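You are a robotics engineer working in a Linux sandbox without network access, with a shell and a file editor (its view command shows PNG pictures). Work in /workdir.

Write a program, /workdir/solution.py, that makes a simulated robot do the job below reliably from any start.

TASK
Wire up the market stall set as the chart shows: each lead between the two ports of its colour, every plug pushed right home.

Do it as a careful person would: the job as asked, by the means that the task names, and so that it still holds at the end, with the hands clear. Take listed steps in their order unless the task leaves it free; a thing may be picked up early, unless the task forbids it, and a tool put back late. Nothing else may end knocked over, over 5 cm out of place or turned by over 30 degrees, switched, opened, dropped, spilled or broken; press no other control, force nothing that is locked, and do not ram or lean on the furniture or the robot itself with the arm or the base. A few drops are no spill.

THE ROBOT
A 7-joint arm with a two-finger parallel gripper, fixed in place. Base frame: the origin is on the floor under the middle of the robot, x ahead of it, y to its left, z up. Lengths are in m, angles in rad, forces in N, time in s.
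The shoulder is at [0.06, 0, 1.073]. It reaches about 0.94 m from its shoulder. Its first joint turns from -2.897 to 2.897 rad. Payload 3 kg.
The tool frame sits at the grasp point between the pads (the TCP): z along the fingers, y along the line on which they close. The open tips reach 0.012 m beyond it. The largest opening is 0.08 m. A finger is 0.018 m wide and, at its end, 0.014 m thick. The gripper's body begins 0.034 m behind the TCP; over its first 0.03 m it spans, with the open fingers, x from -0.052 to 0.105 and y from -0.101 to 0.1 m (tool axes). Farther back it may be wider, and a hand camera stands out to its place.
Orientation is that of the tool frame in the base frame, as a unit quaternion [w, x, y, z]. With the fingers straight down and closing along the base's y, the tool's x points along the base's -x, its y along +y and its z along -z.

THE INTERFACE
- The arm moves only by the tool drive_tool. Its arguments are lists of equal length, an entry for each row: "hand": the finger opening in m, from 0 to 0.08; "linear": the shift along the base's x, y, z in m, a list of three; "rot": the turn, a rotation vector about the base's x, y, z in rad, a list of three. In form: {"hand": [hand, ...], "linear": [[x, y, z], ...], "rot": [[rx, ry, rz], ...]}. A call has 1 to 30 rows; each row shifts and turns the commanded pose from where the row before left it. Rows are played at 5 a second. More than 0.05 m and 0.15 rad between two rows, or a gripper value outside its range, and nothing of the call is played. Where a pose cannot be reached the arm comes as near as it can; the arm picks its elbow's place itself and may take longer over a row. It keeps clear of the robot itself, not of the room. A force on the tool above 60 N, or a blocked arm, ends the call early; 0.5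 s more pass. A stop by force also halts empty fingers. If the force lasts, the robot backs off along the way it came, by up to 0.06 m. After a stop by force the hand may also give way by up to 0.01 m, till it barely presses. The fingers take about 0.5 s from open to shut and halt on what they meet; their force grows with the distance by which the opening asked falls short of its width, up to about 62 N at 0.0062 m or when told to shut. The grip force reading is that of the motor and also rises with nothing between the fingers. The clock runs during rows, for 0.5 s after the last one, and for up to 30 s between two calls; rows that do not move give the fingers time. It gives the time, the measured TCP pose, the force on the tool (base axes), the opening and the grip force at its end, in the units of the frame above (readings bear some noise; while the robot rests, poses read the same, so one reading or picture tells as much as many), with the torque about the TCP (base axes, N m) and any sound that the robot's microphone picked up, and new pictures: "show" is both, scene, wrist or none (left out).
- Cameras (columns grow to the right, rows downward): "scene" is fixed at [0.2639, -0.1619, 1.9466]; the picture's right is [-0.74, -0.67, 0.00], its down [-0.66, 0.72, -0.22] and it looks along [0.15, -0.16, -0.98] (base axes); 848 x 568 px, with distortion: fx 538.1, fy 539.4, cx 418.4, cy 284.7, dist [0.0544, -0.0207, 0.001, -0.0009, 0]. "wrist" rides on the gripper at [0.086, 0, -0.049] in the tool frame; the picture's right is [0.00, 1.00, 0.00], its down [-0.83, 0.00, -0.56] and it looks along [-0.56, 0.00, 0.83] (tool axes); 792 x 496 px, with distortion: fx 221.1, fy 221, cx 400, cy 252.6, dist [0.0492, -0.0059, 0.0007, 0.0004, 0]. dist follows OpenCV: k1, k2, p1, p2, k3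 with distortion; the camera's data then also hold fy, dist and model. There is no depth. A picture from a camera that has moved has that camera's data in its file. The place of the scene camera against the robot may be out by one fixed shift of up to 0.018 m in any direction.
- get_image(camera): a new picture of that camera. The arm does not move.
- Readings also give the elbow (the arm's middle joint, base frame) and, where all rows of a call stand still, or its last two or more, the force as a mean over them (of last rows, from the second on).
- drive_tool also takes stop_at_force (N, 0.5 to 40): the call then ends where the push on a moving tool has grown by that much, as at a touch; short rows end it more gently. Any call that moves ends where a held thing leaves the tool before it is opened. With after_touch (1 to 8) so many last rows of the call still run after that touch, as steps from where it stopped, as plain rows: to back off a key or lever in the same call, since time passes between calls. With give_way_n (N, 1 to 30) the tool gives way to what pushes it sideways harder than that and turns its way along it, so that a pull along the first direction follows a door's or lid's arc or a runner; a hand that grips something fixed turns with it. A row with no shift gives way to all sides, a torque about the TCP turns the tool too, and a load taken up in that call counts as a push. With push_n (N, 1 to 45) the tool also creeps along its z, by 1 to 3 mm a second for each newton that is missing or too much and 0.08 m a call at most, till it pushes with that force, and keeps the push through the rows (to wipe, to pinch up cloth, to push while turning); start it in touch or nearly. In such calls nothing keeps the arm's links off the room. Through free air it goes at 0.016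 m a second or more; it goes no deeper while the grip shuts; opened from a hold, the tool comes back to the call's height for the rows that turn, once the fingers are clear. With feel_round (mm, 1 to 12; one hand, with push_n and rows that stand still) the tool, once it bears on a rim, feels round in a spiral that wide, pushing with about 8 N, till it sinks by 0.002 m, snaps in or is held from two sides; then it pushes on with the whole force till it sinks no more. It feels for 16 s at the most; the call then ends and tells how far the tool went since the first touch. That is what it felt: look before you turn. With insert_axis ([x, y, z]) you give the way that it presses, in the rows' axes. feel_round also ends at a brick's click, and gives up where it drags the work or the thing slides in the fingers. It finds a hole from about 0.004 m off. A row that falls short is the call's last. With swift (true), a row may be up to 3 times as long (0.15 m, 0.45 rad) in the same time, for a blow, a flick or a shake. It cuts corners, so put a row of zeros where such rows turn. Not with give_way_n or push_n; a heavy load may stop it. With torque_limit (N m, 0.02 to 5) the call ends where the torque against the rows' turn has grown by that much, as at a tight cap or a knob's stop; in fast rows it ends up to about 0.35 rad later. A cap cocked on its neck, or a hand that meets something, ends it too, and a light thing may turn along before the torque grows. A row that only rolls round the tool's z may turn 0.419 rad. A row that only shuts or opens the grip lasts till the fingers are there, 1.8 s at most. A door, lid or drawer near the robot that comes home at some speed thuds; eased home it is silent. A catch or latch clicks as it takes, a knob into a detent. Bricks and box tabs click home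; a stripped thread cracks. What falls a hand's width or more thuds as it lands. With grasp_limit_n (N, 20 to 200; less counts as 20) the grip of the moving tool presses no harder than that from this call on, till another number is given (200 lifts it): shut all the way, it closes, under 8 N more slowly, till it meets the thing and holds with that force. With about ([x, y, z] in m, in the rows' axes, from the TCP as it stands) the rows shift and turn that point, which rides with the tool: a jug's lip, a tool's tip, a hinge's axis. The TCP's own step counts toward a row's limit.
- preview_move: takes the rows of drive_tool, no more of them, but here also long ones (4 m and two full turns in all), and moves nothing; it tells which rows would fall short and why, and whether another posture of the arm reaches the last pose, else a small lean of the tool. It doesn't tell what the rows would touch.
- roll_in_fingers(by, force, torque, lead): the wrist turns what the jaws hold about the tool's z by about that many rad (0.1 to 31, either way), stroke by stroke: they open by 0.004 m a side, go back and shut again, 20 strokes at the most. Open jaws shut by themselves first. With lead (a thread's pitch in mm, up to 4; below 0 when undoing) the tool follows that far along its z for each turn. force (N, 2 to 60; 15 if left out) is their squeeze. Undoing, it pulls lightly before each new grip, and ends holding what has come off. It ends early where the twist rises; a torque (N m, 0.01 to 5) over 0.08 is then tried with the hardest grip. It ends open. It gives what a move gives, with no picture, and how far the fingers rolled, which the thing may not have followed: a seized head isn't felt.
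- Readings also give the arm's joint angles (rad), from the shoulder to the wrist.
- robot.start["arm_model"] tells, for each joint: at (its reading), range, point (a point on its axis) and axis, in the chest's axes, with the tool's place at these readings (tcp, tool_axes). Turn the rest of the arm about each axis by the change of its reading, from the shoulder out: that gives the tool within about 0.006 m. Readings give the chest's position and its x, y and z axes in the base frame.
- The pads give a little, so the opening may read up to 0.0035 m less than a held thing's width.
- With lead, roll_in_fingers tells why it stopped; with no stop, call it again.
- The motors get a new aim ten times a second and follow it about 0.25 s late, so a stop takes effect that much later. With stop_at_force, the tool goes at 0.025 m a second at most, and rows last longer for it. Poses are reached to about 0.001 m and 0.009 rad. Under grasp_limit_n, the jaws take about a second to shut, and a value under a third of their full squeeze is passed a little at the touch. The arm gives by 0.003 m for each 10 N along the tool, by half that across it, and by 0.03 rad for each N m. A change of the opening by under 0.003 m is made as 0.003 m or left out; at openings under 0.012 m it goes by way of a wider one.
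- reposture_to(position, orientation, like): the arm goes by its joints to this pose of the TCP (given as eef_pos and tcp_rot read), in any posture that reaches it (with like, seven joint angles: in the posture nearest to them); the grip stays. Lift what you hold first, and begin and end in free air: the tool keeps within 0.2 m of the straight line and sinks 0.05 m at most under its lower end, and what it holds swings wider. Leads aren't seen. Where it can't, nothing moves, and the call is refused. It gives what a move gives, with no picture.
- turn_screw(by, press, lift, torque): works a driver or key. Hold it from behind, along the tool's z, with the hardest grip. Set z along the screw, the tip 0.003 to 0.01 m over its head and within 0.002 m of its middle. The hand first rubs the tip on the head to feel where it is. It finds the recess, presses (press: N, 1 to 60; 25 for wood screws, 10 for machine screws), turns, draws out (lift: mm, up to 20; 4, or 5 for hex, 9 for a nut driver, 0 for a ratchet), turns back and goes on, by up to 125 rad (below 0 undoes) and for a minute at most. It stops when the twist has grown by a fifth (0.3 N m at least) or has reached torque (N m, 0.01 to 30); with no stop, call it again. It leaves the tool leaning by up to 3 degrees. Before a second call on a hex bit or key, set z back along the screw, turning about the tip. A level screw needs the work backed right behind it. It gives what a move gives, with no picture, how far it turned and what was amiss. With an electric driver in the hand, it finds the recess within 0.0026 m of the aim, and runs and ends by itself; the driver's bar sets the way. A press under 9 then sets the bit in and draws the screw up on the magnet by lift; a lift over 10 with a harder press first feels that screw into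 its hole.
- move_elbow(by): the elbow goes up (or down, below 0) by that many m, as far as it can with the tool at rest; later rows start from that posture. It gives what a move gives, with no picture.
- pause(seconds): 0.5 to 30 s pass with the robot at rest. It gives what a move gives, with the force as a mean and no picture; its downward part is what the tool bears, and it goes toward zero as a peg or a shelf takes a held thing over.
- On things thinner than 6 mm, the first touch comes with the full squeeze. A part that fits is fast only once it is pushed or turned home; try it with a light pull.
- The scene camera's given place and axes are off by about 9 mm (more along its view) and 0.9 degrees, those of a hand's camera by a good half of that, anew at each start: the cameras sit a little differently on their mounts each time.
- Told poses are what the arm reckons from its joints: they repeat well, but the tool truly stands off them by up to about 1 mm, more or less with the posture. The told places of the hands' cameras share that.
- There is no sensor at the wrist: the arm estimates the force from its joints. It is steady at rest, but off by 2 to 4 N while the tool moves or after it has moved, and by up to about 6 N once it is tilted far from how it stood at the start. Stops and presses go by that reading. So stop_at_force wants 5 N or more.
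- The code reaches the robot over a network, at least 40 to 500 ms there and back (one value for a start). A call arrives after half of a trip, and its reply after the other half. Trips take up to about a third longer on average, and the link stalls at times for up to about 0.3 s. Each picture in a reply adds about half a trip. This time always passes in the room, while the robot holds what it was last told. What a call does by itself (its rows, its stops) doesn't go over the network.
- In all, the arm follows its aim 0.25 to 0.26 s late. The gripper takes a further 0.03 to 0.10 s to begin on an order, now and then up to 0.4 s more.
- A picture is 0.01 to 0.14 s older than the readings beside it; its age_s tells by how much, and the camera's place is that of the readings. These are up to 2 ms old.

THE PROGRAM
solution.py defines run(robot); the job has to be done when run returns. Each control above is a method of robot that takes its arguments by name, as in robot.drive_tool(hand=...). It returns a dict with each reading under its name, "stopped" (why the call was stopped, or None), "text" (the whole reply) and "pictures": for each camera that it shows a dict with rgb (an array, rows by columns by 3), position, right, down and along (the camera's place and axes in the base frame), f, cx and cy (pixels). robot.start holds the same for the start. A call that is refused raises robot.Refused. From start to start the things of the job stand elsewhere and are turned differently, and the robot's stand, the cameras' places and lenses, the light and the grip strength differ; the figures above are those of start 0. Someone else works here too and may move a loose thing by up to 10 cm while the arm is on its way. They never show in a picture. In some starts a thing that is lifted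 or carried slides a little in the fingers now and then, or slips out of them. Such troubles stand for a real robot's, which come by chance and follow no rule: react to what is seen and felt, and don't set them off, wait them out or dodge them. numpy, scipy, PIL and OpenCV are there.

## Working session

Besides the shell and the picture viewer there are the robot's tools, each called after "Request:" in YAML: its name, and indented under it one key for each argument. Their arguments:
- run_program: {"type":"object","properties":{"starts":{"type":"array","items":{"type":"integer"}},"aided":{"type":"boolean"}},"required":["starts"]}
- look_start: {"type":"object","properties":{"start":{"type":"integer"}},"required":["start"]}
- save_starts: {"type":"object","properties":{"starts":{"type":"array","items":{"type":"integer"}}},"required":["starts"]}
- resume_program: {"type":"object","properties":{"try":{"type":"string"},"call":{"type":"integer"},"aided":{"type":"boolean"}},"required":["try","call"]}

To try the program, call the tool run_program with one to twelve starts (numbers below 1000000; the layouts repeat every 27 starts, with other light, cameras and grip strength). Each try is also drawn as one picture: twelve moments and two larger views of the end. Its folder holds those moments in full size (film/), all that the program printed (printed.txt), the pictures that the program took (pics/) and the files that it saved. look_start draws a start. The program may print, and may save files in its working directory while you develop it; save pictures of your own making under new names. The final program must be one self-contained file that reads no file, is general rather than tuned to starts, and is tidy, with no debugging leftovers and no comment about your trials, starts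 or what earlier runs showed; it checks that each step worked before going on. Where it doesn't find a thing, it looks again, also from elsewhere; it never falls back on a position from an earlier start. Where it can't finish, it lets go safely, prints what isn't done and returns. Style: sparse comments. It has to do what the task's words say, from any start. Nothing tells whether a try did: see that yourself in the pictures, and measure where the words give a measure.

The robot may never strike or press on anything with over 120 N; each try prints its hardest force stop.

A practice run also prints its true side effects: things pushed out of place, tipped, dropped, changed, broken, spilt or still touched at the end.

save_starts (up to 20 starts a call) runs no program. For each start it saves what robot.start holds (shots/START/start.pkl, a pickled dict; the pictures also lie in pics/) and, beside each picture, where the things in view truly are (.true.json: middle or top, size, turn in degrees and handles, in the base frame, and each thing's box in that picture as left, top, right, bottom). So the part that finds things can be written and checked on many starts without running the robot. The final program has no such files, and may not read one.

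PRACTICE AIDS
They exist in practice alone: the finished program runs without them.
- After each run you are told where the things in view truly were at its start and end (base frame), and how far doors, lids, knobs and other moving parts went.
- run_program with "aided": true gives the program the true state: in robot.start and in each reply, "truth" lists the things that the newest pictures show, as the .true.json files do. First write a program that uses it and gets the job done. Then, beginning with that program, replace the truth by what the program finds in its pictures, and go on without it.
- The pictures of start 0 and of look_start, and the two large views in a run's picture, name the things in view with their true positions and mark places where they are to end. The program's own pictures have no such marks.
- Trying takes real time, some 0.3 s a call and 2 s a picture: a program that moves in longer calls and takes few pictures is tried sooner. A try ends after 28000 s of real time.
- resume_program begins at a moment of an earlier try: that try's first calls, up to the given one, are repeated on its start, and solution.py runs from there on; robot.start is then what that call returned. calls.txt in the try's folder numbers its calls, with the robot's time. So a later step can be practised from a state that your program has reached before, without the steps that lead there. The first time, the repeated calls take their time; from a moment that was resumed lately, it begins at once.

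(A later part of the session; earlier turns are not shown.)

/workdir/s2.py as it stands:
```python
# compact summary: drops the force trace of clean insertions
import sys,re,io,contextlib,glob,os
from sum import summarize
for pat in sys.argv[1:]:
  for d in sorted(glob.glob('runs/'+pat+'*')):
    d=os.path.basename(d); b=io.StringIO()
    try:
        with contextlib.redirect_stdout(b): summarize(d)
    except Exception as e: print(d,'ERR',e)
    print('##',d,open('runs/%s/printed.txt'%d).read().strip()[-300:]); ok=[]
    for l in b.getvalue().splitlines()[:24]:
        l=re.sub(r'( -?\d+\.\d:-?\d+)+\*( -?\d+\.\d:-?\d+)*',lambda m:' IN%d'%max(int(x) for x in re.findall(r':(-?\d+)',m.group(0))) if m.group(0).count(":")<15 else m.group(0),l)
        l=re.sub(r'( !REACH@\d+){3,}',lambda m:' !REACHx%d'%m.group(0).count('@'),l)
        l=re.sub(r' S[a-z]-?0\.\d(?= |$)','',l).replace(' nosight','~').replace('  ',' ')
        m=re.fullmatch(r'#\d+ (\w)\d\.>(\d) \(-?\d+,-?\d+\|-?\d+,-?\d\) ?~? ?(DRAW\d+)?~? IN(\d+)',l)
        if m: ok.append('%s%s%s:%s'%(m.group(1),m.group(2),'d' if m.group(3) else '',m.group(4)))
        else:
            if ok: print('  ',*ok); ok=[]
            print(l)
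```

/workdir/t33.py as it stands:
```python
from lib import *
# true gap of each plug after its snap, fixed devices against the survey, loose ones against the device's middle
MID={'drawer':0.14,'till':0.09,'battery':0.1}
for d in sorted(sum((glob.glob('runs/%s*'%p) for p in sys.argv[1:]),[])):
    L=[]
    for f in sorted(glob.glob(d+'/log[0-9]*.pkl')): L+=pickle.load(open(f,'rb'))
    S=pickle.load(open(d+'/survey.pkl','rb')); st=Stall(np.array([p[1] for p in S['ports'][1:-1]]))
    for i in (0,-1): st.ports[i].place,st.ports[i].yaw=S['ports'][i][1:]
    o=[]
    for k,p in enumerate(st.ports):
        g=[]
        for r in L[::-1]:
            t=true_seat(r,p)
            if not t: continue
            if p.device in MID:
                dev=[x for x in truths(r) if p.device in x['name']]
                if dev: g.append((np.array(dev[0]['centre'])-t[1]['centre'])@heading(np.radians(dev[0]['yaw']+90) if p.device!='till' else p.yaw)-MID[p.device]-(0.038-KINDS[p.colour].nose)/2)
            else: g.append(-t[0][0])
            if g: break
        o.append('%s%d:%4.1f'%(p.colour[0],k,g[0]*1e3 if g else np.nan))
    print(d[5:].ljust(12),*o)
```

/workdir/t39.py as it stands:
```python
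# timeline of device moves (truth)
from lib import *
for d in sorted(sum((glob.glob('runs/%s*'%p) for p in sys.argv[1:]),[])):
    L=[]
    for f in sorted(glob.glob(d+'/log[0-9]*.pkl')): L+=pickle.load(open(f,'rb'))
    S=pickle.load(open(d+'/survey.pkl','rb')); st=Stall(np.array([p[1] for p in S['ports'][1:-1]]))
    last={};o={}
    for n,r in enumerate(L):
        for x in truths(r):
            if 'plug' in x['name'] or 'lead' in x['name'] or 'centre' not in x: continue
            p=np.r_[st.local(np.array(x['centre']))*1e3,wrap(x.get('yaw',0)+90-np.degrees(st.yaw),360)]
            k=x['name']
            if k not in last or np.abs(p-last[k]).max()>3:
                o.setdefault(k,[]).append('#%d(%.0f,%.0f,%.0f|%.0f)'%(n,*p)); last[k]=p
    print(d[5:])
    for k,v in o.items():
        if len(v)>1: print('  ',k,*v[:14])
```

```bash
cd /workdir && cp -r src src_061; python s2.py 061 | cut -c1-260 | grep -v "^   [a-z0-9: ]*$"; python t33.py 061; python t39.py 061 | cut -c1-250
```

```text
## 061_start3026 
#176 o0.>1 (-124,353|-9,-1) ~ 1.7:-1 2.6:2 3.5:3 5.9:5 7.1:9 8.4:13 9.5:9 9.8:8 10.0:-0 9.9:-4 10.0:-2 So2.6 IN31
#261 i0 END oobbgygyrr 713.9 268
## 061_start3028 
#125 b0.>2 (-64,366|40,1) h(1.2 m0.7) IN21
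#165 o0.>0 (-79,434|20,-0) h(1.9 m0.5) 1.0:0 2.1:3 4.0:3 6.1:4 7.1:7 7.1:-2 7.0:-6 7.0:-4 So5.1 8.0:5 9.5:10 10.0:8 So3.7 IN20
#251 i0 Sy1.1 So1.2 So1.5 END oobbgygyrr 791.5 258
## 061_start3031 
#36 o0.>0 (-174,423|20,3) ~~ L IN17
#61 o0.>1 push d 6 0.0 -50 2 14 So1.1
#69 o1.>1 (-129,310|-1,3) D194/c6 SHIFTc [-167. 338.]
#79 o2.>1 (-123,331|-2,3) 1.6:0 2.4:1 4.1:5 5.1:7 7.2:8 8.4:11 8.9:16 11.2:19 13.7:21* 13.7:27 13.8:30 14.0:32 15.2:30 15.7:25 16.1:28 16.2:25
#146 r0.>9 (-171,-195|-12,2) 1.8:-1 3.0:3 4.7:4 6.4:7 7.1:9 9.4:7 10.8:7 12.1:6 13.3:8 13.2:-3 13.2:-3 13.3:-3 Sr3.6 PROD 0.55 0.58 20 TAP Sr1.2
#282 i0 handle 0.6639685034751892 -6.00000000000 handle 0.6598461866378784 -14.0 [ 0.1862 END oobbgygyrr 996.0 299
## 061_start3032 
#66 o0.>1 (-172,237|-66,3) D5/c4 noprev UNW DRAW90 SHIFTc [-219. 373.]
#78 o1.>1 (-159,320|-60,3) D26/c6 DRAW90 SHIFTc [-262. 266.] touch touch
#207 b0.>2 (-78,300|19,3 m0.6) D154/c4 DRAW90 SHIFTc [-200. 209.]
#257 y0.>5 (-178,-59|25,5 m0.8) D49/c4 touch DRAW43 SHIFTc [-167. -11.]
#267 y1.>5 (-134,12|47,6) h(-1.3 m0.8) IN16
#289 i0 END oobbgygyrr 960.7 296
## 061_start3034 
#71 b0.>3 (-42,187|23,2) Dkk4/Dkk4 IN18
#106 o0.>0 (-77,458|-6,2) ~ 1.9:1 3.5:1 5.5:2 8.0:5 9.1:7 9.1:7 9.2:-2 9.2:-4 9.2:-3 So3.9 IN17
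#200 r0.>9 (-240,-200|-19,3) h(1.7 m0.6) IN10
#219 r0.>8 handle 0.8111962676048279 8.0 [ 0.092282 slide 0.02 -0.01 -4.010704565915763
#253 i0 handle 0.8023688793182373 4.0 [ 0.112282 handle 0.809999942779541 4.0 [ 0.1022820 END oobbgygyrr 842.6 270
## 061_start3036 
#104 g0 !REACH@104 UNW.>6 (-100,53|-31,3) IN18
#125 g0.>4 (-52,118|34,3) Dkk4/Dkk4 IN14
#200 o0.>1 push d 6 0.0 -50 2 14
#208 o1.>1 (-120,378|-4,2) 1.4:2 2.7:3 5.0:3 6.4:1 6.3:-2 4.7:-0 4.6:2 So8.5 6.2:1 6.3:5 7.4:8 7.6:8 10.4:3 So2.3 10.6:3 So2.3 IN19
#263 i0 END oobbgygyrr 818.6 270
## 061_start3045 
#55 o0 !REACH@55 UNW.>0 (-102,424|-1,2) IN14
#156 g0.>4 (-43,149|38,1) Dk4/Dk4 DRAW21 IN16
#212 i0 END oobbgygyrr 619.3 219
## 061_start3046 
#110 r0.>9 (-131,-292|8,1) ~ h(-4.5 m0.5) IN18
#214 g0.>4 (-115,28|36,2) D46/b4 SHIFTb [-117.  78.]
#244 i0 !REACH@244 !REACH@245 UNW END oobbgygyrr 781.5 254
## 061_start3047 
#57 o0.>0 (-195,407|-0,3) h(-2.4 m0.9) IN14
#135 y0 !REACH@135 !REACH@136 UNW.>5 (-85,-53|-24,4) ~~ L IN15
#182 g0.>4 (-135,92|29,3) ~ h(1.3 m1.0) IN11
#201 g0.>6 (-69,25|3,2) D87/c4 DRAW67 SHIFTc [-160. -75.] touch
#211 g1.>6 (-103,-89|-29,4) h(2.2 m1.0) IN23
#230 i0 END oobbgygyrr 671.3 237
## 061_start3048 
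#18 r0.>9 (-97,-359|24,1) ~ h(1.6 m0.7) IN17
#79 y0 !REACH@79 !REACH@80 UNW.>5 (-149,-35|46,3) IN16
#121 g0.>4 (-50,127|32,2) Dkk4/Dkk4 IN16
#140 o0.>0 (-80,413|-6,1) ~~ L IN16
#221 i0 END oobbgygyrr 648.2 228
## 061_start3049 
#18 r0.>8 (-130,-259|11,2) h(1.9 m0.7) IN19
#99 b0.>3 (-57,216|32,2) !0: the held thing left the tool; t FAIL SHIFTb [-138. 141.] L L
#110 b1.>3 (-37,192|21,2) Dkk4/Dkk4~ h(2.7 m0.7) IN18
#227 i0 !REACH@227 !REACH@228 UNW END oobbgygyrr 642.6 237
## 061_start3050 
#37 r0.>9 (-112,-352|-28,1) h(-4.1 m0.5) IN18
#192 y0.>5 (-53,-77|4,2) D5/Dk4 IN17
#211 i0 END oobbgygyrr 610.5 218
061_start3026 o0:-0.8 o1: 0.6 b2:-0.1 b3: 0.6 g4: 0.1 y5: 0.6 g6: 0.0 y7: 0.0 r8: 1.0 r9: 0.5
061_start3028 o0: 0.2 o1: 0.3 b2:-0.4 b3: 1.1 g4: 1.3 y5: 1.4 g6: 0.5 y7: 0.6 r8: 1.4 r9: 0.6
061_start3031 o0:-0.4 o1: 0.6 b2: 0.6 b3: 1.4 g4: 1.2 y5: 0.5 g6: 1.3 y7: 0.4 r8: 1.4 r9:-0.1
061_start3032 o0: 0.2 o1:-0.2 b2:-0.2 b3: 1.1 g4: 1.1 y5: 0.9 g6:-0.3 y7:-0.1 r8: 0.5 r9: 0.6
061_start3034 o0: 0.2 o1:-0.6 b2:-0.1 b3: 0.8 g4: 0.4 y5: 1.2 g6:-0.0 y7:-0.1 r8: 0.6 r9: 0.3
061_start3036 o0: 0.4 o1: 0.0 b2:-0.8 b3: 1.2 g4: 0.4 y5: 0.7 g6:-0.2 y7:-0.5 r8:-0.6 r9: 0.4
061_start3045 o0: 0.5 o1:-0.6 b2:-0.0 b3: 0.4 g4: 1.2 y5: 0.1 g6:-0.6 y7: 0.5 r8: 0.0 r9: 0.1
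061_start3046 o0: 0.9 o1:-0.3 b2:-0.3 b3: 0.6 g4: 1.1 y5: 1.0 g6:-0.4 y7: 0.4 r8: 0.1 r9: 1.3
061_start3047 o0: 0.6 o1:-2.0 b2:-1.5 b3: 0.9 g4: 0.5 y5: 0.9 g6: 0.2 y7: 0.6 r8: 1.7 r9: 0.4
061_start3048 o0: 0.5 o1: 0.1 b2:-0.1 b3: 0.9 g4: 0.8 y5: 0.4 g6:-0.7 y7:-0.7 r8:-0.3 r9: 0.3
061_start3049 o0: 0.2 o1: 0.5 b2: 0.7 b3: 2.1 g4: 0.9 y5: 0.2 g6: 0.7 y7:-0.3 r8: 0.5 r9: 0.9
061_start3050 o0: 0.3 o1: 0.1 b2: 0.2 b3: 0.4 g4: 0.9 y5: 0.6 g6: 0.8 y7: 0.2 r8: 0.5 r9: 0.1
061_start3026
   battery pack #5(142,-397,84|-15) #17(146,-400,84|-13) #18(151,-402,84|-10) #19(156,-403,84|-7) #20(162,-404,84|-5) #44(166,-405,84|-4)
061_start3028
061_start3031
   stall cash drawer #3(91,487,47|4) #64(94,488,47|5) #65(97,489,47|5)
   battery pack #5(164,-371,83|-32) #26(147,-405,83|-8) #27(145,-408,83|-4) #160(149,-410,83|-4) #291(152,-410,83|-5) #292(156,-402,83|-11)
061_start3032
   battery pack #4(158,-383,84|-22) #24(158,-400,84|-13) #25(158,-409,84|-9) #37(161,-412,84|-4)
061_start3034
   battery pack #5(41,-395,84|0) #18(49,-396,84|4) #19(54,-395,84|6) #27(60,-395,84|9) #223(63,-396,84|8) #224(82,-405,84|4) #263(72,-403,84|5)
061_start3036
061_start3045
061_start3046
   battery pack #4(125,-437,84|-24) #18(130,-442,84|-19) #20(134,-445,84|-17)
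061_start3047
   stall till #2(91,78,129|0) #155(95,79,129|-1)
061_start3048
061_start3049
061_start3050
```

Request:
run_program:
  starts: [3024,3025,3027,3029,3030,3033,3035,3037,3038,3039,3040,3041]
  aided: true

```text
start 3024: the program ran to its end; ended at 1275 s after 402 calls; force stops 0; side effects: none; picture: runs/062_start3024/film.png
truly, at the start (base frame, m): orange lead middle [0.667, 0.024, 0.748]; orange plug middle [0.783, -0.006, 0.751], turned -123.0 degrees; orange plug middle [0.747, -0.082, 0.752], turned -129.0 degrees; blue lead middle [0.637, -0.022, 0.746]; blue plug middle [0.708, -0.128, 0.749], turned -168.0 degrees; blue plug middle [0.623, -0.145, 0.749], turned -162.0 degrees; green lead middle [0.433, -0.211, 0.746]; green plug middle [0.559, -0.202, 0.749], turned -106.0 degrees; green plug middle [0.536, -0.285, 0.749], turned -106.0 degrees; yellow lead middle [0.277, -0.36, 0.746]; yellow plug middle [0.404, -0.348, 0.751], turned -104.0 degrees; yellow plug middle [0.382, -0.432, 0.751], turned -104.0 degrees; red lead middle [0.189, -0.217, 0.744]; red plug middle [0.307, -0.262, 0.75], turned -131.0 degrees; red plug middle [0.251, -0.327, 0.75], turned -130.0 degrees; stall till middle [0.665, -0.372, 0.873], turned -139.0 degrees
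truly, at the end (base frame, m): orange lead middle [0.731, -0.01, 0.762]; orange plug middle [0.859, -0.04, 0.784], turned -127.0 degrees; orange plug middle [0.775, -0.139, 0.784], turned -139.0 degrees; blue lead middle [0.611, -0.126, 0.764]; blue plug middle [0.728, -0.177, 0.784], turned -139.0 degrees; blue plug middle [0.642, -0.253, 0.784], turned -139.0 degrees; green lead middle [0.456, -0.266, 0.763]; green plug middle [0.596, -0.292, 0.783], turned -139.0 degrees; green plug middle [0.46, -0.41, 0.784], turned -139.0 degrees; yellow lead middle [0.398, -0.328, 0.757]; yellow plug middle [0.552, -0.333, 0.784], turned -137.0 degrees; yellow plug middle [0.382, -0.481, 0.784], turned -139.0 degrees; red lead middle [0.242, -0.513, 0.762]; red plug middle [0.336, -0.519, 0.784], turned -139.0 degrees; red plug middle [0.32, -0.649, 0.783], turned -144.0 degrees

start 3025: the program ran to its end; ended at 799 s after 253 calls; force stops 0; side effects: none; picture: runs/062_start3025/film.png
truly, at the start (base frame, m): orange lead middle [0.633, 0.212, 0.745]; orange plug middle [0.722, 0.142, 0.75], turned -133.0 degrees; orange plug middle [0.664, 0.079, 0.75], turned -133.0 degrees; blue lead middle [0.48, 0.114, 0.745]; blue plug middle [0.602, 0.143, 0.747], turned -96.0 degrees; blue plug middle [0.593, 0.058, 0.747], turned -96.0 degrees; green lead middle [0.531, 0.025, 0.749]; green plug middle [0.655, 0.003, 0.747], turned -122.0 degrees; green plug middle [0.61, -0.07, 0.747], turned -122.0 degrees; yellow lead middle [0.361, -0.141, 0.745]; yellow plug middle [0.5, -0.123, 0.75], turned -103.0 degrees; yellow plug middle [0.454, -0.211, 0.75], turned -96.0 degrees; red lead middle [0.295, -0.229, 0.746]; red plug middle [0.411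, -0.177, 0.748], turned -84.0 degrees; red plug middle [0.415, -0.262, 0.748], turned -87.0 degrees; stall till middle [0.742, -0.137, 0.871], turned -125.0 degrees
truly, at the end (base frame, m): orange lead middle [0.728, 0.249, 0.761]; orange plug middle [0.84, 0.226, 0.782], turned -116.0 degrees; orange plug middle [0.783, 0.114, 0.782], turned -121.0 degrees; blue lead middle [0.622, 0.079, 0.761]; blue plug middle [0.751, 0.063, 0.782], turned -121.0 degrees; blue plug middle [0.69, -0.028, 0.782], turned -125.0 degrees; green lead middle [0.516, -0.107, 0.764]; green plug middle [0.656, -0.077, 0.782], turned -124.0 degrees; green plug middle [0.57, -0.243, 0.782], turned -121.0 degrees; yellow lead middle [0.479, -0.176, 0.76]; yellow plug middle [0.624, -0.128, 0.782], turned -124.0 degrees; yellow plug middle [0.519, -0.334, 0.782], turned -121.0 degrees; red lead middle [0.364, -0.362, 0.762]; red plug middle [0.487, -0.385, 0.782], turned -121.0 degrees; red plug middle [0.435, -0.467, 0.782], turned -132.0 degrees; battery pack middle [0.493, -0.573, 0.826], turned -132.0 degrees

start 3027: the program ran to its end; ended at 714 s after 272 calls; force stops 0; side effects: none; picture: runs/062_start3027/film.png
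truly, at the start (base frame, m): orange lead middle [0.38, 0.268, 0.733]; orange plug middle [0.492, 0.33, 0.739], turned -81.0 degrees; orange plug middle [0.505, 0.245, 0.739], turned -81.0 degrees; blue lead middle [0.465, 0.239, 0.734]; blue plug middle [0.577, 0.296, 0.736], turned -83.0 degrees; blue plug middle [0.587, 0.21, 0.736], turned -83.0 degrees; green lead middle [0.416, -0.022, 0.736]; green plug middle [0.499, 0.068, 0.736], turned -64.0 degrees; green plug middle [0.545, -0.007, 0.737], turned -67.0 degrees; yellow lead middle [0.412, -0.044, 0.734]; yellow plug middle [0.543, -0.077, 0.739], turned -124.0 degrees; yellow plug middle [0.481, -0.141, 0.739], turned -117.0 degrees; red lead middle [0.402, -0.179, 0.734]; red plug middle [0.525, -0.205, 0.737], turned -122.0 degrees; red plug middle [0.479, -0.278, 0.737], turned -122.0 degrees; battery pack middle [0.622, -0.438, 0.815], turned -108.0 degrees
truly, at the end (base frame, m): orange lead middle [0.602, 0.376, 0.75]; orange plug middle [0.73, 0.415, 0.771], turned -101.0 degrees; orange plug middle [0.702, 0.283, 0.771], turned -104.0 degrees; blue lead middle [0.559, 0.195, 0.751]; blue plug middle [0.685, 0.225, 0.771], turned -104.0 degrees; blue plug middle [0.658, 0.114, 0.771], turned -104.0 degrees; green lead middle [0.513, -0.007, 0.751]; green plug middle [0.644, 0.055, 0.771], turned -104.0 degrees; green plug middle [0.601, -0.12, 0.771], turned -104.0 degrees; yellow lead middle [0.499, -0.086, 0.749]; yellow plug middle [0.631, -0.003, 0.771], turned -103.0 degrees; yellow plug middle [0.578, -0.222, 0.771], turned -104.0 degrees; red lead middle [0.434, -0.292, 0.751]; red plug middle [0.562, -0.28, 0.771], turned -104.0 degrees; red plug middle [0.53, -0.366, 0.771],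 turned -108.0 degrees; stall till middle [0.746, 0.03, 0.86], turned -104.0 degrees

start 3029: the program ran to its end; ended at 842 s after 286 calls; force stops 0; side effects: none; picture: runs/062_start3029/film.png
truly, at the start (base frame, m): orange lead middle [0.481, 0.335, 0.736]; orange plug middle [0.608, 0.338, 0.741], turned -109.0 degrees; orange plug middle [0.58, 0.256, 0.741], turned -109.0 degrees; blue lead middle [0.485, 0.127, 0.736]; blue plug middle [0.601, 0.175, 0.738], turned -87.0 degrees; blue plug middle [0.605, 0.089, 0.738], turned -87.0 degrees; green lead middle [0.555, 0.121, 0.74]; green plug middle [0.668, 0.17, 0.739], turned -87.0 degrees; green plug middle [0.672, 0.084, 0.738], turned -87.0 degrees; yellow lead middle [0.456, 0.007, 0.737]; yellow plug middle [0.585, -0.031, 0.741], turned -126.0 degrees; yellow plug middle [0.517, -0.104, 0.742], turned -128.0 degrees; red lead middle [0.491, -0.116, 0.736]; red plug middle [0.611, -0.079, 0.739], turned -99.0 degrees; red plug middle [0.608, -0.166, 0.739], turned -92.0 degrees
truly, at the end (base frame, m): orange lead middle [0.664, 0.412, 0.752]; orange plug middle [0.79, 0.458, 0.774], turned -99.0 degrees; orange plug middle [0.769, 0.325, 0.773], turned -99.0 degrees; blue lead middle [0.634, 0.226, 0.753]; blue plug middle [0.758, 0.266, 0.773], turned -99.0 degrees; blue plug middle [0.737, 0.147, 0.773], turned -98.0 degrees; green lead middle [0.607, 0.017, 0.756]; green plug middle [0.728, 0.087, 0.774], turned -97.0 degrees; green plug middle [0.703, -0.085, 0.773], turned -99.0 degrees; yellow lead middle [0.603, -0.095, 0.755]; yellow plug middle [0.722, 0.027, 0.773], turned -97.0 degrees; yellow plug middle [0.688, -0.189, 0.773], turned -98.0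 degrees; red lead middle [0.595, -0.265, 0.752]; red plug middle [0.677, -0.248, 0.773], turned -99.0 degrees; red plug middle [0.722, -0.352, 0.773], turned -106.0 degrees; battery pack middle [0.821, -0.423, 0.817], turned -106.0 degrees

start 3030: the program ran to its end; ended at 743 s after 257 calls; force stops 0; side effects: none; picture: runs/062_start3030/film.png
truly, at the start (base frame, m): orange lead middle [0.561, 0.506, 0.742]; orange plug middle [0.688, 0.495, 0.747], turned -115.0 degrees; orange plug middle [0.652, 0.417, 0.747], turned -115.0 degrees; blue lead middle [0.462, 0.345, 0.742]; blue plug middle [0.585, 0.321, 0.744], turned -121.0 degrees; blue plug middle [0.541, 0.248, 0.744], turned -121.0 degrees; green lead middle [0.446, 0.197, 0.742]; green plug middle [0.571, 0.18, 0.744], turned -118.0 degrees; green plug middle [0.53, 0.104, 0.744], turned -118.0 degrees; yellow lead middle [0.481, -0.031, 0.742]; yellow plug middle [0.603, 0.005, 0.747], turned -94.0 degrees; yellow plug middle [0.598, -0.081, 0.747], turned -94.0 degrees; red lead middle [0.33, -0.198, 0.741]; red plug middle [0.428, -0.12, 0.745], turned -72.0 degrees; red plug middle [0.456, -0.202, 0.745], turned -72.0 degrees
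truly, at the end (base frame, m): orange lead middle [0.626, 0.452, 0.758]; orange plug middle [0.763, 0.486, 0.779], turned -99.0 degrees; orange plug middle [0.716, 0.362, 0.779], turned -99.0 degrees; blue lead middle [0.583, 0.266, 0.759]; blue plug middle [0.705, 0.303, 0.779], turned -99.0 degrees; blue plug middle [0.688, 0.19, 0.779], turned -99.0 degrees; green lead middle [0.555, 0.057, 0.759]; green plug middle [0.679, 0.13, 0.779], turned -99.0 degrees; green plug middle [0.652, -0.048, 0.779], turned -99.0 degrees; yellow lead middle [0.548, -0.025, 0.757]; yellow plug middle [0.672, 0.071, 0.779], turned -98.0 degrees; yellow plug middle [0.638, -0.152, 0.779], turned -99.0 degrees; red lead middle [0.515, -0.254, 0.759]; red plug middle [0.627, -0.211, 0.779], turned -99.0 degrees; red plug middle [0.632, -0.323, 0.779], turned -105.0 degrees; battery pack middle [0.732, -0.392, 0.823], turned -105.0 degrees

start 3033: the program ran to its end; ended at 734 s after 233 calls; force stops 0; side effects: none; picture: runs/062_start3033/film.png
truly, at the start (base frame, m): orange lead middle [0.461, 0.445, 0.75]; orange plug middle [0.568, 0.514, 0.754], turned -77.0 degrees; orange plug middle [0.588, 0.43, 0.754], turned -77.0 degrees; blue lead middle [0.429, 0.294, 0.749]; blue plug middle [0.551, 0.327, 0.752], turned -95.0 degrees; blue plug middle [0.544, 0.242, 0.752], turned -95.0 degrees; green lead middle [0.437, 0.088, 0.75]; green plug middle [0.519, 0.184, 0.752], turned -60.0 degrees; green plug middle [0.561, 0.109, 0.752], turned -62.0 degrees; yellow lead middle [0.45, 0.026, 0.751]; yellow plug middle [0.577, 0.043, 0.754], turned -102.0 degrees; yellow plug middle [0.557, -0.041, 0.754], turned -103.0 degrees; red lead middle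 [0.416, -0.161, 0.75]; red plug middle [0.542, -0.169, 0.753], turned -113.0 degrees; red plug middle [0.508, -0.248, 0.753], turned -113.0 degrees
truly, at the end (base frame, m): orange lead middle [0.522, 0.466, 0.765]; orange plug middle [0.628, 0.545, 0.787], turned -88.0 degrees; orange plug middle [0.649, 0.405, 0.787], turned -90.0 degrees; blue lead middle [0.544, 0.287, 0.767]; blue plug middle [0.647, 0.345, 0.787], turned -90.0 degrees; blue plug middle [0.672, 0.232, 0.787], turned -96.0 degrees; green lead middle [0.545, 0.089, 0.766]; green plug middle [0.666, 0.172, 0.787], turned -96.0 degrees; green plug middle [0.646, -0.009, 0.787], turned -91.0 degrees; yellow lead middle [0.547, 0.006, 0.767]; yellow plug middle [0.661, 0.112, 0.787], turned -96.0 degrees; yellow plug middle [0.647, -0.115, 0.787], turned -90.0 degrees; red lead middle [0.532, -0.237, 0.766]; red plug middle [0.645, -0.175, 0.787], turned -90.0 degrees; red plug middle [0.649, -0.28, 0.786], turned -75.0 degrees; battery pack middle [0.77, -0.29, 0.831], turned -75.0 degrees

start 3035: the program ran to its end; ended at 760 s after 347 calls; force stops 0; side effects: none; picture: runs/062_start3035/film.png
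truly, at the start (base frame, m): orange lead middle [0.665, -0.061, 0.739]; orange plug middle [0.731, -0.171, 0.744], turned -169.0 degrees; orange plug middle [0.646, -0.187, 0.744], turned -169.0 degrees; blue lead middle [0.61, -0.192, 0.739]; blue plug middle [0.706, -0.274, 0.741], turned -151.0 degrees; blue plug middle [0.631, -0.316, 0.741], turned -150.0 degrees; green lead middle [0.335, -0.398, 0.739]; green plug middle [0.463, -0.411, 0.741], turned -116.0 degrees; green plug middle [0.42, -0.489, 0.741], turned -113.0 degrees; yellow lead middle [0.265, -0.458, 0.74]; yellow plug middle [0.348, -0.562, 0.744], turned -155.0 degrees; yellow plug middle [0.268, -0.576, 0.744], turned -157.0 degrees; red lead middle [0.165, -0.505, 0.74]; red plug middle [0.225, -0.609, 0.742], turned -172.0 degrees; red plug middle [0.142, -0.634, 0.742], turned -172.0 degrees
truly, at the end (base frame, m): orange lead middle [0.739, -0.181, 0.754]; orange plug middle [0.864, -0.241, 0.776], turned -138.0 degrees; orange plug middle [0.748, -0.311, 0.776], turned -144.0 degrees; blue lead middle [0.583, -0.286, 0.756]; blue plug middle [0.698, -0.345, 0.776], turned -144.0 degrees; blue plug middle [0.605, -0.412, 0.776], turned -144.0 degrees; green lead middle [0.432, -0.417, 0.757]; green plug middle [0.556, -0.447, 0.776], turned -144.0 degrees; green plug middle [0.41, -0.551, 0.776], turned -145.0 degrees; yellow lead middle [0.347, -0.476, 0.755]; yellow plug middle [0.508, -0.484, 0.776], turned -143.0 degrees; yellow plug middle [0.325, -0.614, 0.776], turned -144.0 degrees; red lead middle [0.212, -0.58, 0.758]; red plug middle [0.275, -0.648, 0.776], turned -143.0 degrees; red plug middle [0.192, -0.722, 0.776], turned -144.0 degrees; stall till middle [0.617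, -0.532, 0.865], turned -144.0 degrees

start 3037: the program ran to its end; ended at 642 s after 262 calls; force stops 0; side effects: none; picture: runs/062_start3037/film.png
truly, at the start (base frame, m): orange lead middle [0.451, 0.531, 0.752]; orange plug middle [0.567, 0.59, 0.756], turned -81.0 degrees; orange plug middle [0.57, 0.512, 0.756], turned -77.0 degrees; blue lead middle [0.477, 0.42, 0.752]; blue plug middle [0.597, 0.427, 0.753], turned -108.0 degrees; blue plug middle [0.582, 0.343, 0.753], turned -107.0 degrees; green lead middle [0.469, 0.229, 0.752]; green plug middle [0.595, 0.242, 0.753], turned -107.0 degrees; green plug middle [0.569, 0.16, 0.753], turned -107.0 degrees; yellow lead middle [0.342, 0.126, 0.75]; yellow plug middle [0.45, 0.193, 0.756], turned -78.0 degrees; yellow plug middle [0.468, 0.109, 0.756], turned -78.0 degrees; red lead middle [0.446, -0.12, 0.751]; red plug middle [0.572, -0.133, 0.754], turned -116.0 degrees; red plug middle [0.534, -0.21, 0.754], turned -116.0 degrees; battery pack middle [0.715, -0.282, 0.832], turned -86.0 degrees
truly, at the end (base frame, m): orange lead middle [0.565, 0.491, 0.768]; orange plug middle [0.68, 0.583, 0.788], turned -92.0 degrees; orange plug middle [0.673, 0.441, 0.788], turned -94.0 degrees; blue lead middle [0.548, 0.356, 0.767]; blue plug middle [0.666, 0.381, 0.788], turned -95.0 degrees; blue plug middle [0.65, 0.268, 0.788], turned -97.0 degrees; green lead middle [0.528, 0.125, 0.768]; green plug middle [0.643, 0.208, 0.788], turned -96.0 degrees; green plug middle [0.637, 0.029, 0.788], turned -99.0 degrees; yellow lead middle [0.527, 0.044, 0.767]; yellow plug middle [0.638, 0.148, 0.788], turned -96.0 degrees; yellow plug middle [0.631, -0.077, 0.788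], turned -95.0 degrees; red lead middle [0.497, -0.184, 0.768]; red plug middle [0.624, -0.137, 0.788], turned -95.0 degrees; red plug middle [0.598, -0.251, 0.788], turned -86.0 degrees; battery pack middle [0.715, -0.282, 0.832], turned -86.0 degrees

start 3038: the program ran to its end; ended at 770 s after 354 calls; force stops 0; side effects: none; picture: runs/062_start3038/film.png
truly, at the start (base frame, m): orange lead middle [0.101, 0.742, 0.748]; orange plug middle [0.187, 0.836, 0.752], turned -62.0 degrees; orange plug middle [0.227, 0.76, 0.752], turned -62.0 degrees; blue lead middle [0.291, 0.537, 0.747]; blue plug middle [0.308, 0.659, 0.75], turned -23.0 degrees; blue plug middle [0.387, 0.624, 0.75], turned -23.0 degrees; green lead middle [0.281, 0.398, 0.747]; green plug middle [0.347, 0.505, 0.75], turned -52.0 degrees; green plug middle [0.4, 0.437, 0.75], turned -52.0 degrees; yellow lead middle [0.4, 0.335, 0.748]; yellow plug middle [0.493, 0.422, 0.752], turned -67.0 degrees; yellow plug middle [0.527, 0.343, 0.752], turned -67.0 degrees; red lead middle [0.493, 0.145, 0.748]; red plug middle [0.594, 0.221, 0.751], turned -73.0 degrees; red plug middle [0.619, 0.138, 0.751], turned -73.0 degrees
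truly, at the end (base frame, m): orange lead middle [0.204, 0.709, 0.763]; orange plug middle [0.243, 0.824, 0.785], turned -56.0 degrees; orange plug middle [0.343, 0.744, 0.785], turned -56.0 degrees; blue lead middle [0.306, 0.587, 0.765]; blue plug middle [0.375, 0.693, 0.785], turned -56.0 degrees; blue plug middle [0.439, 0.597, 0.785], turned -58.0 degrees; green lead middle [0.431, 0.409, 0.765]; green plug middle [0.473, 0.547, 0.785], turned -55.0 degrees; green plug middle [0.573, 0.398, 0.785], turned -56.0 degrees; yellow lead middle [0.48, 0.345, 0.763]; yellow plug middle [0.508, 0.499, 0.785], turned -56.0 degrees; yellow plug middle [0.634, 0.312, 0.785], turned -56.0 degrees; red lead middle [0.612, 0.154, 0.764]; red plug middle [0.666, 0.261, 0.785], turned -56.0 degrees; red plug middle [0.736, 0.194, 0.785], turned -46.0 degrees; battery pack middle [0.846, 0.244, 0.829], turned -46.0 degrees

start 3039: the program ran to its end; ended at 723 s after 232 calls; force stops 0; side effects: none; picture: runs/062_start3039/film.png
truly, at the start (base frame, m): orange lead middle [0.721, 0.033, 0.75]; orange plug middle [0.805, -0.063, 0.755], turned -159.0 degrees; orange plug middle [0.724, -0.094, 0.755], turned -159.0 degrees; blue lead middle [0.554, -0.077, 0.75]; blue plug middle [0.675, -0.111, 0.753], turned -126.0 degrees; blue plug middle [0.625, -0.181, 0.753], turned -126.0 degrees; green lead middle [0.449, -0.288, 0.752]; green plug middle [0.529, -0.387, 0.753], turned -164.0 degrees; green plug middle [0.446, -0.411, 0.753], turned -164.0 degrees; yellow lead middle [0.425, -0.132, 0.75]; yellow plug middle [0.496, -0.238, 0.755], turned -166.0 degrees; yellow plug middle [0.412, -0.258, 0.755], turned -166.0 degrees; red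 lead middle [0.179, -0.39, 0.75]; red plug middle [0.303, -0.411, 0.754], turned -119.0 degrees; red plug middle [0.261, -0.486, 0.754], turned -119.0 degrees
truly, at the end (base frame, m): orange lead middle [0.798, -0.054, 0.766]; orange plug middle [0.928, -0.101, 0.788], turned -139.0 degrees; orange plug middle [0.813, -0.189, 0.788], turned -140.0 degrees; blue lead middle [0.645, -0.179, 0.768]; blue plug middle [0.766, -0.227, 0.788], turned -138.0 degrees; blue plug middle [0.679, -0.302, 0.788], turned -139.0 degrees; green lead middle [0.488, -0.32, 0.766]; green plug middle [0.634, -0.341, 0.787], turned -139.0 degrees; green plug middle [0.497, -0.459, 0.788], turned -139.0 degrees; yellow lead middle [0.434, -0.372, 0.767]; yellow plug middle [0.589, -0.382, 0.788], turned -139.0 degrees; yellow plug middle [0.419, -0.529, 0.788], turned -139.0 degrees; red lead middle [0.253, -0.506, 0.767]; red plug middle [0.373, -0.567, 0.788], turned -139.0 degrees; red plug middle [0.281, -0.624, 0.788], turned -139.0 degrees; battery pack middle [0.326, -0.736, 0.831], turned -139.0 degrees

start 3040: the program ran to its end; ended at 728 s after 266 calls; force stops 0; side effects: none; picture: runs/062_start3040/film.png
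truly, at the start (base frame, m): orange lead middle [0.548, 0.432, 0.751]; orange plug middle [0.623, 0.534, 0.755], turned -56.0 degrees; orange plug middle [0.674, 0.463, 0.755], turned -61.0 degrees; blue lead middle [0.537, 0.379, 0.75]; blue plug middle [0.663, 0.392, 0.753], turned -100.0 degrees; blue plug middle [0.64, 0.312, 0.752], turned -103.0 degrees; green lead middle [0.571, 0.119, 0.75]; green plug middle [0.691, 0.157, 0.752], turned -92.0 degrees; green plug middle [0.688, 0.071, 0.752], turned -92.0 degrees; yellow lead middle [0.437, 0.117, 0.748]; yellow plug middle [0.545, 0.183, 0.755], turned -78.0 degrees; yellow plug middle [0.563, 0.099, 0.755], turned -78.0 degrees; red lead middle [0.619, -0.191, 0.75]; red plug middle [0.716, -0.11, 0.753], turned -70.0 degrees; red plug middle [0.745, -0.191, 0.753], turned -70.0 degrees
truly, at the end (base frame, m): orange lead middle [0.598, 0.502, 0.766]; orange plug middle [0.694, 0.599, 0.787], turned -77.0 degrees; orange plug middle [0.725, 0.473, 0.787], turned -85.0 degrees; blue lead middle [0.618, 0.374, 0.768]; blue plug middle [0.728, 0.413, 0.787], turned -85.0 degrees; blue plug middle [0.731, 0.297, 0.787], turned -87.0 degrees; green lead middle [0.64, 0.158, 0.766]; green plug middle [0.735, 0.237, 0.787], turned -86.0 degrees; green plug middle [0.759, 0.061, 0.787], turned -89.0 degrees; yellow lead middle [0.648, 0.056, 0.765]; yellow plug middle [0.741, 0.177, 0.787], turned -86.0 degrees; yellow plug middle [0.771, -0.045, 0.787], turned -85.0 degrees; red lead middle [0.67, -0.175, 0.766]; red plug middle [0.775, -0.105, 0.786], turned -85.0 degrees; red plug middle [0.795, -0.212, 0.787], turned -85.0 degrees; battery pack middle [0.912, -0.242, 0.831], turned -85.0 degrees

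start 3041: the program ran to its end; ended at 749 s after 257 calls; force stops 0; side effects: none; picture: runs/062_start3041/film.png
truly, at the start (base frame, m): orange lead middle [0.474, 0.664, 0.749]; orange plug middle [0.598, 0.634, 0.754], turned -123.0 degrees; orange plug middle [0.551, 0.562, 0.754], turned -123.0 degrees; blue lead middle [0.485, 0.511, 0.749]; blue plug middle [0.61, 0.503, 0.752], turned -114.0 degrees; blue plug middle [0.576, 0.424, 0.752], turned -114.0 degrees; green lead middle [0.445, 0.183, 0.749]; green plug middle [0.54, 0.266, 0.752], turned -69.0 degrees; green plug middle [0.57, 0.185, 0.752], turned -69.0 degrees; yellow lead middle [0.515, 0.068, 0.749]; yellow plug middle [0.636, 0.028, 0.754], turned -128.0 degrees; yellow plug middle [0.584, -0.04, 0.754], turned -128.0 degrees; red lead middle [0.359, 0.067, 0.749]; red plug middle [0.483, 0.053, 0.753], turned -116.0 degrees; red plug middle [0.446, -0.025, 0.753], turned -116.0 degrees
truly, at the end (base frame, m): orange lead middle [0.54, 0.569, 0.765]; orange plug middle [0.656, 0.641, 0.787], turned -88.0 degrees; orange plug middle [0.657, 0.498, 0.787], turned -90.0 degrees; blue lead middle [0.541, 0.376, 0.767]; blue plug middle [0.656, 0.438, 0.787], turned -89.0 degrees; blue plug middle [0.657, 0.323, 0.787], turned -90.0 degrees; green lead middle [0.548, 0.172, 0.766]; green plug middle [0.658, 0.262, 0.787], turned -89.0 degrees; green plug middle [0.661, 0.083, 0.787], turned -90.0 degrees; yellow lead middle [0.554, 0.088, 0.766]; yellow plug middle [0.661, 0.202, 0.787], turned -89.0 degrees; yellow plug middle [0.664, -0.023, 0.787], turned -89.0 degrees; red lead middle [0.563, -0.142, 0.767]; red plug middle [0.663, -0.083, 0.787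], turned -89.0 degrees; red plug middle [0.694, -0.189, 0.787], turned -99.0 degrees; battery pack middle [0.8, -0.247, 0.831], turned -100.0 degrees
```

```bash
cd /workdir && python s2.py 062 | cut -c1-260 | grep -v "^   [a-z0-9: ]*$" | grep -v "^#[0-9]* [a-z0-9]*\.>[0-9] ([^)]*) [~ L]*\(h([^)]*) \)\?IN[0-9]*$"; python t33.py 062; python t39.py 062 | cut -c1-250
```

```text
## 062_start3024 
#28 r0.>9 (-216,-203|8,2) D25/Dk4~ 1.5:-1 3.3:-0 4.2:3 6.4:5 7.6:9 9.3:10 10.6:11 10.5:-2 10.3:-2 10.3:-1 Sr4.9 5.2:8 5.3:11 7.2:10 Sr4.8 5.3:9 5.3:11 7.4:8 Sr4.7 5.4:7 7.5:9 Sr4.7
#146 y0.>7 (-50,-173|46,-0) Dkkk4/Dkkk4 IN23
#189 g0.>6 (-60,40|34,1) Dkk16/Dkkk14
#197 g1.>6 (-42,43|20,1) c50/c60
#205 g2.>6 (-42,40|24,1) c70/c70 DRAW74 SHIFTc [-167.  40.]
#241 g0.>6 (-98,16|9,4) D121/c4 DRAW47 SHIFTc [-142. -83.]
#273 b0.>2 (-64,272|-30,1) ~ 0.8:4 1.7:6 2.0:8 2.4:11 3.8:12 4.0:16 7.2:15 8.9:20* 9.2:25 11.1:22 12.7:26 14.1:22 14.5:20 14.7:19 14.9:18
#323 i0 Sr4.4 Sr4.2 6.1:7 7.9:8 Sr4.3 5.7:8 5.9:9 7.8:9 Sr4.5 5.5:7 7.2:10 Sr4.5
#362 i0 Sr3.3 Sr4.0 push b 6 -0.3 -103 3 14 Sr4.2 Sr3.8 PROD 0.55 0.58 20 TAP Sr1.0 END oobbgygyrr 1275.3 389
## 062_start3025 
#21 r0.>9 (-140,-196|32,2) 1.1:2 2.4:4 3.5:5 4.3:10 5.0:11 5.5:12 6.0:14 6.4:11 6.9:12 6.7:9 7.1:11 8.6:13* 8.6:12 9.9:14 9.9:18
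#47 r0.>8 (-178,-122|63,4) D10/D4 IN25
#90 o0.>1 (-98,227|-30,1) noprev UNW IN25
#177 g0.>4 (-66,156|44,1) Dk4/Dk4 IN17
#236 i0 END oobbgygyrr 798.5 243
## 062_start3027 
#18 o0.>0 (-230,310|23,4) noprev UNW 1.4:2 2.2:4 3.7:7 5.5:4 6.5:7 7.2:10 7.4:12 8.1:9 8.4:10 8.7:11 9.6:9 9.5:9 12.5:8* 12.7:14 12.6:17
#46 o0.>1 (-173,221|-60,3) DRAW30 1.7:-1 2.3:3 3.0:6 5.2:4 6.0:11 7.5:15 7.5:24 9.0:25 12.4:22* 12.7:27 12.7:35 13.3:31 13.7:31 14.2:29 14.2:27
#92 r0.>8 (-65,-203|10,2) h(1.3 m0.7) 0.4:4 1.2:8 2.2:10 2.6:12 3.0:16 3.6:20 5.0:20 6.9:24 8.6:26* 8.6:32 8.6:35 8.7:40 9.4:34 9.8:35 10.2:32 10.3:33
#165 b0 !REACH@165 UNW.>3 (-106,217|20,2) IN16
#255 i0 END oobbgygyrr 714.3 262
## 062_start3029 
#69 r0.>9 (-96,-194|6,2) D35/c4 DRAW54 SHIFTc [-117. -294.]
#99 r0.>8 (-101,-109|64,2) Dkk4/Dkk4 h(1.7 m0.7) IN32
#235 b0.>3 (-128,58|-48,1) D50/c4 DRAW45 SHIFTc [-167. 135.]
#268 i0 END oobbgygyrr 842.2 275
## 062_start3030 
#160 b0.>3 !REACH@161 UNW (-162,163|-47,1) IN17
#207 o0.>1 (-84,359|-15,2) !: the held thing left the tool; th FAIL SHIFTb [-113. 334.]
#240 i0 END oobbgygyrr 742.4 247
## 062_start3033 
#215 i0 Sr1.5 END oobbgygyrr 733.8 224
## 062_start3035 
#63 b0 !REACH@63 !REACH@64 UNW.>3 (-76,217|-7,2) IN18
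#87 b0.>2 (-69,304|-13,2) D100/Dkk4 -1.1:9 -0.9:6 -0.9:9 -0.8:8 -0.9:14 -3.3:13 -0.7:9 FAIL SHIFTb [-133. 255.]
#119 b1.>2 (-113,258|12,4) 0.4:2 1.5:6 2.2:8 2.2:12 2.3:16 2.4:22 0.7:1 1.1:5 2.4:8 2.4:12 2.5:14 4.0:16 4.4:23 4.5:29 4.5:30 4.5:33 8.5:21* 8.8:29 8.8:34 8.8:38 8.9:37 9.1:36 9.1:36 9.1:34
#182 o0.>1 (-152,227|-30,1) D41/b4 touch
#188 o1.>1 (-156,221|-68,2) 2.0:0 2.4:2 3.4:5 4.9:7 6.8:10 7.0:17 8.9:18 11.4:16 13.0:22* 13.0:29 13.1:34 13.3:28 13.2:28 13.4:28 13.5:28
#214 y0.>7 (-77,-229|-13,6) h(1.2 m0.5) 1.1:2 1.7:3 3.0:5 3.9:8 5.3:11 6.4:18 7.0:24 7.0:30 8.6:26 11.4:26* 11.5:35 11.5:38 11.5:41 11.8:39 12.1:39 12.3:38 12.4:38
#242 y0.>5 (-42,-146|-33,0) Dk4/Dk4 IN18
#267 r0.>8 (-65,-279|-53,-0) Dkk4/Dkk4~ 0.3:3 0.8:7 1.1:10 1.1:15 0.3:4 0.8:7 1.0:11 2.5:11 2.6:16 3.1:18 4.1:22 4.5:25 4.5:32 4.6:29 7.2:25 7.7:31* 9.0:35 9.2:40 9.7:43 10.3:39 10.5:41 10.8:36 10.9:38
#304 r0.>9 (-103,-362|-52,1) Dk4/Dk4 IN14
#329 i0 END oobbgygyrr 759.8 336
## 062_start3037 
#59 g0.>6 (-92,26|-13,2) D100/Dkk4 IN18
#99 y0.>5 (-196,17|6,6) D40/c4 DRAW39 SHIFTc [-142.  -9.] touch
#128 y0.>7 (-159,-64|-35,-0) D87/c4 noprev UNW DRAW90 SHIFTc [-203. -162.]
#243 i0 Sg1.0 Sr1.0 END oobbgygyrr 641.6 250
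## 062_start3038 
#58 b0.>3 (-43,192|34,2) D100/Dk4 IN19
#82 b0.>2 (-89,264|32,3) -0.4:5 0.6:9 0.6:12 -0.3:3 0.7:4 0.8:11 0.8:14 -1.6:8 -1.5:14 -1.5:10 -1.0:7 0.6:11 0.7:16 -0.0:4 0.4:9 1.0:13 FAIL SHIFTb [-138. 264.]
#123 b1.>2 (-121,266|28,3) -0.1:4 -0.1:9 -0.0:4 -0.0:8 -0.1:6 -0.2:11 -0.7:7 -0.7:13 0.2:4 1.0:7 1.9:11 1.9:16 3.0:14 5.3:17 7.7:16* 8.1:21 8.2:27 8.4:30
#205 g0.>6 (-136,29|4,3) DRAW21 1.0:4 1.6:7 2.1:11 2.1:14 4.2:14 4.6:19 4.7:29 4.5:31 4.8:31 8.3:22* 8.7:31 8.7:38 8.7:40 8.7:44 9.5:43 9.7:41 10.0:42 10.2:41
#255 o0.>1 (-102,394|-6,3) 2.1:-0 2.2:2 3.5:6 4.6:8 6.6:9 6.6:12 7.0:13 7.3:11 7.5:8 7.5:12 7.5:10 7.8:8 7.9:9 8.3:7 8.3:-2 8.3:-3 8.4:-3 So4.3 9.0:5 9.0:15 9.0:21 9.0:30 9.1:33 9.2:35 10.8:28 11.1:32 11.7:32 11.9:32 11.9:31 11.9:34 13.9:32* 14.3:35 14.2:34 14
#311 o0.>0 (-90,476|28,3) 1.2:1 2.2:3 3.4:4 5.8:8 6.2:9 6.2:12 6.9:13 7.5:11 8.0:9 8.4:9 8.5:12 8.9:11 10.0:12 11.8:10* 11.8:16
#337 i0 END oobbgygyrr 769.7 344
## 062_start3039 
#216 i0 END oobbgygyrr 722.6 223
## 062_start3040 
#100 y0.>5 (-220,42|7,3) D39/c4 DRAW63 SHIFTc [-235.  68.]
#110 y1.>7 (-207,-41|1,3) 1.7:-1 3.3:0 4.6:3 6.9:6 8.4:10 9.6:14 12.0:15 13.4:21* 13.5:28 13.8:30 14.0:33 14.9:29 15.7:28 16.1:24 16.2:25
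#217 g0.>4 (-54,4|11,2) c71/c42 DRAW90 SHIFTc [-256.  83.] touch touch
#248 i0 Sg1.0 END oobbgygyrr 728.0 255
## 062_start3041 
#18 r0.>9 (-232,-205|-27,2) ~~ L -0.5:7 1.1:8 2.0:12 2.7:14 -0.5:7 1.5:6 2.1:10 3.0:14 3.3:9 3.9:13 3.9:12 4.4:9 4.5:12 5.4:13 6.3:13* 6.9:16
#110 b0 !REACH@110 UNW.>3 (-95,242|-24,2) IN16
#156 o0.>0 (-72,452|-35,-1) Dkk4/Dkk4~ IN20
#221 y0.>5 (-41,-153|-38,0) Dkk4/Dkk4 DRAW43 IN18
#241 i0 END oobbgygyrr 748.4 248
062_start3024 o0:-0.4 o1: 0.2 b2: 0.5 b3: 0.4 g4: 1.1 y5: 1.1 g6: 0.8 y7: 0.4 r8: 0.5 r9: 0.5
062_start3025 o0:-0.1 o1: 0.9 b2: 0.6 b3: 0.3 g4: 0.4 y5:-0.4 g6: 1.2 y7: 0.6 r8: 0.9 r9: 0.0
062_start3027 o0: 0.7 o1:-0.5 b2:-0.0 b3: 0.9 g4: 0.5 y5: 1.4 g6:-0.8 y7:-0.7 r8:-0.8 r9: 0.2
062_start3029 o0: 0.1 o1: 0.7 b2: 0.2 b3: 0.9 g4: 1.4 y5: 1.0 g6:-0.4 y7: 0.3 r8: 0.6 r9: 0.7
062_start3030 o0: 0.1 o1: 0.3 b2: 0.3 b3: 0.9 g4: 0.7 y5: 0.7 g6:-1.0 y7:-0.9 r8:-1.0 r9: 0.5
062_start3033 o0:-0.8 o1: 2.1 b2: 1.9 b3: 0.3 g4: 0.1 y5: 0.9 g6: 1.2 y7: 1.4 r8: 1.8 r9: 0.3
062_start3035 o0: 1.4 o1:-0.2 b2:-0.8 b3:-0.1 g4: 0.1 y5: 0.1 g6:-0.5 y7: 0.1 r8: 0.2 r9: 0.6
062_start3037 o0: 0.2 o1: 0.3 b2: 0.3 b3: 0.5 g4: 0.2 y5:-0.1 g6: 0.3 y7:-0.4 r8: 0.2 r9: 0.6
062_start3038 o0: 0.5 o1: 0.1 b2:-0.0 b3: 1.0 g4: 0.6 y5: 0.3 g6: 0.1 y7:-0.5 r8:-0.1 r9:-0.1
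062_start3039 o0:-0.0 o1:-0.2 b2:-0.1 b3: 0.5 g4: 0.5 y5: 0.9 g6: 0.2 y7: 0.4 r8: 0.2 r9: 0.1
062_start3040 o0: 0.2 o1: 0.5 b2: 0.8 b3:-0.2 g4:-0.3 y5:-0.3 g6: 1.1 y7: 0.6 r8: 0.0 r9:-0.1
062_start3041 o0:-1.0 o1:-0.4 b2:-1.0 b3: 0.5 g4: 0.5 y5: 0.5 g6:-1.1 y7:-0.1 r8: 0.2 r9: 0.5
062_start3024
   battery pack #4(152,-411,83|-11) #21(161,-412,83|-7) #68(165,-413,83|-8) #336(169,-414,83|-8) #372(175,-416,83|-7) #383(181,-417,83|-8)
062_start3025
062_start3027
   battery pack #0(83,-404,83|-4) #88(87,-405,83|-4)
062_start3029
   battery pack #4(137,-405,84|-18) #18(144,-410,84|-13) #19(148,-413,84|-11) #20(152,-414,84|-9) #21(155,-414,84|-7)
062_start3030
062_start3033
062_start3035
062_start3037
062_start3038
062_start3039
062_start3040
062_start3041
```

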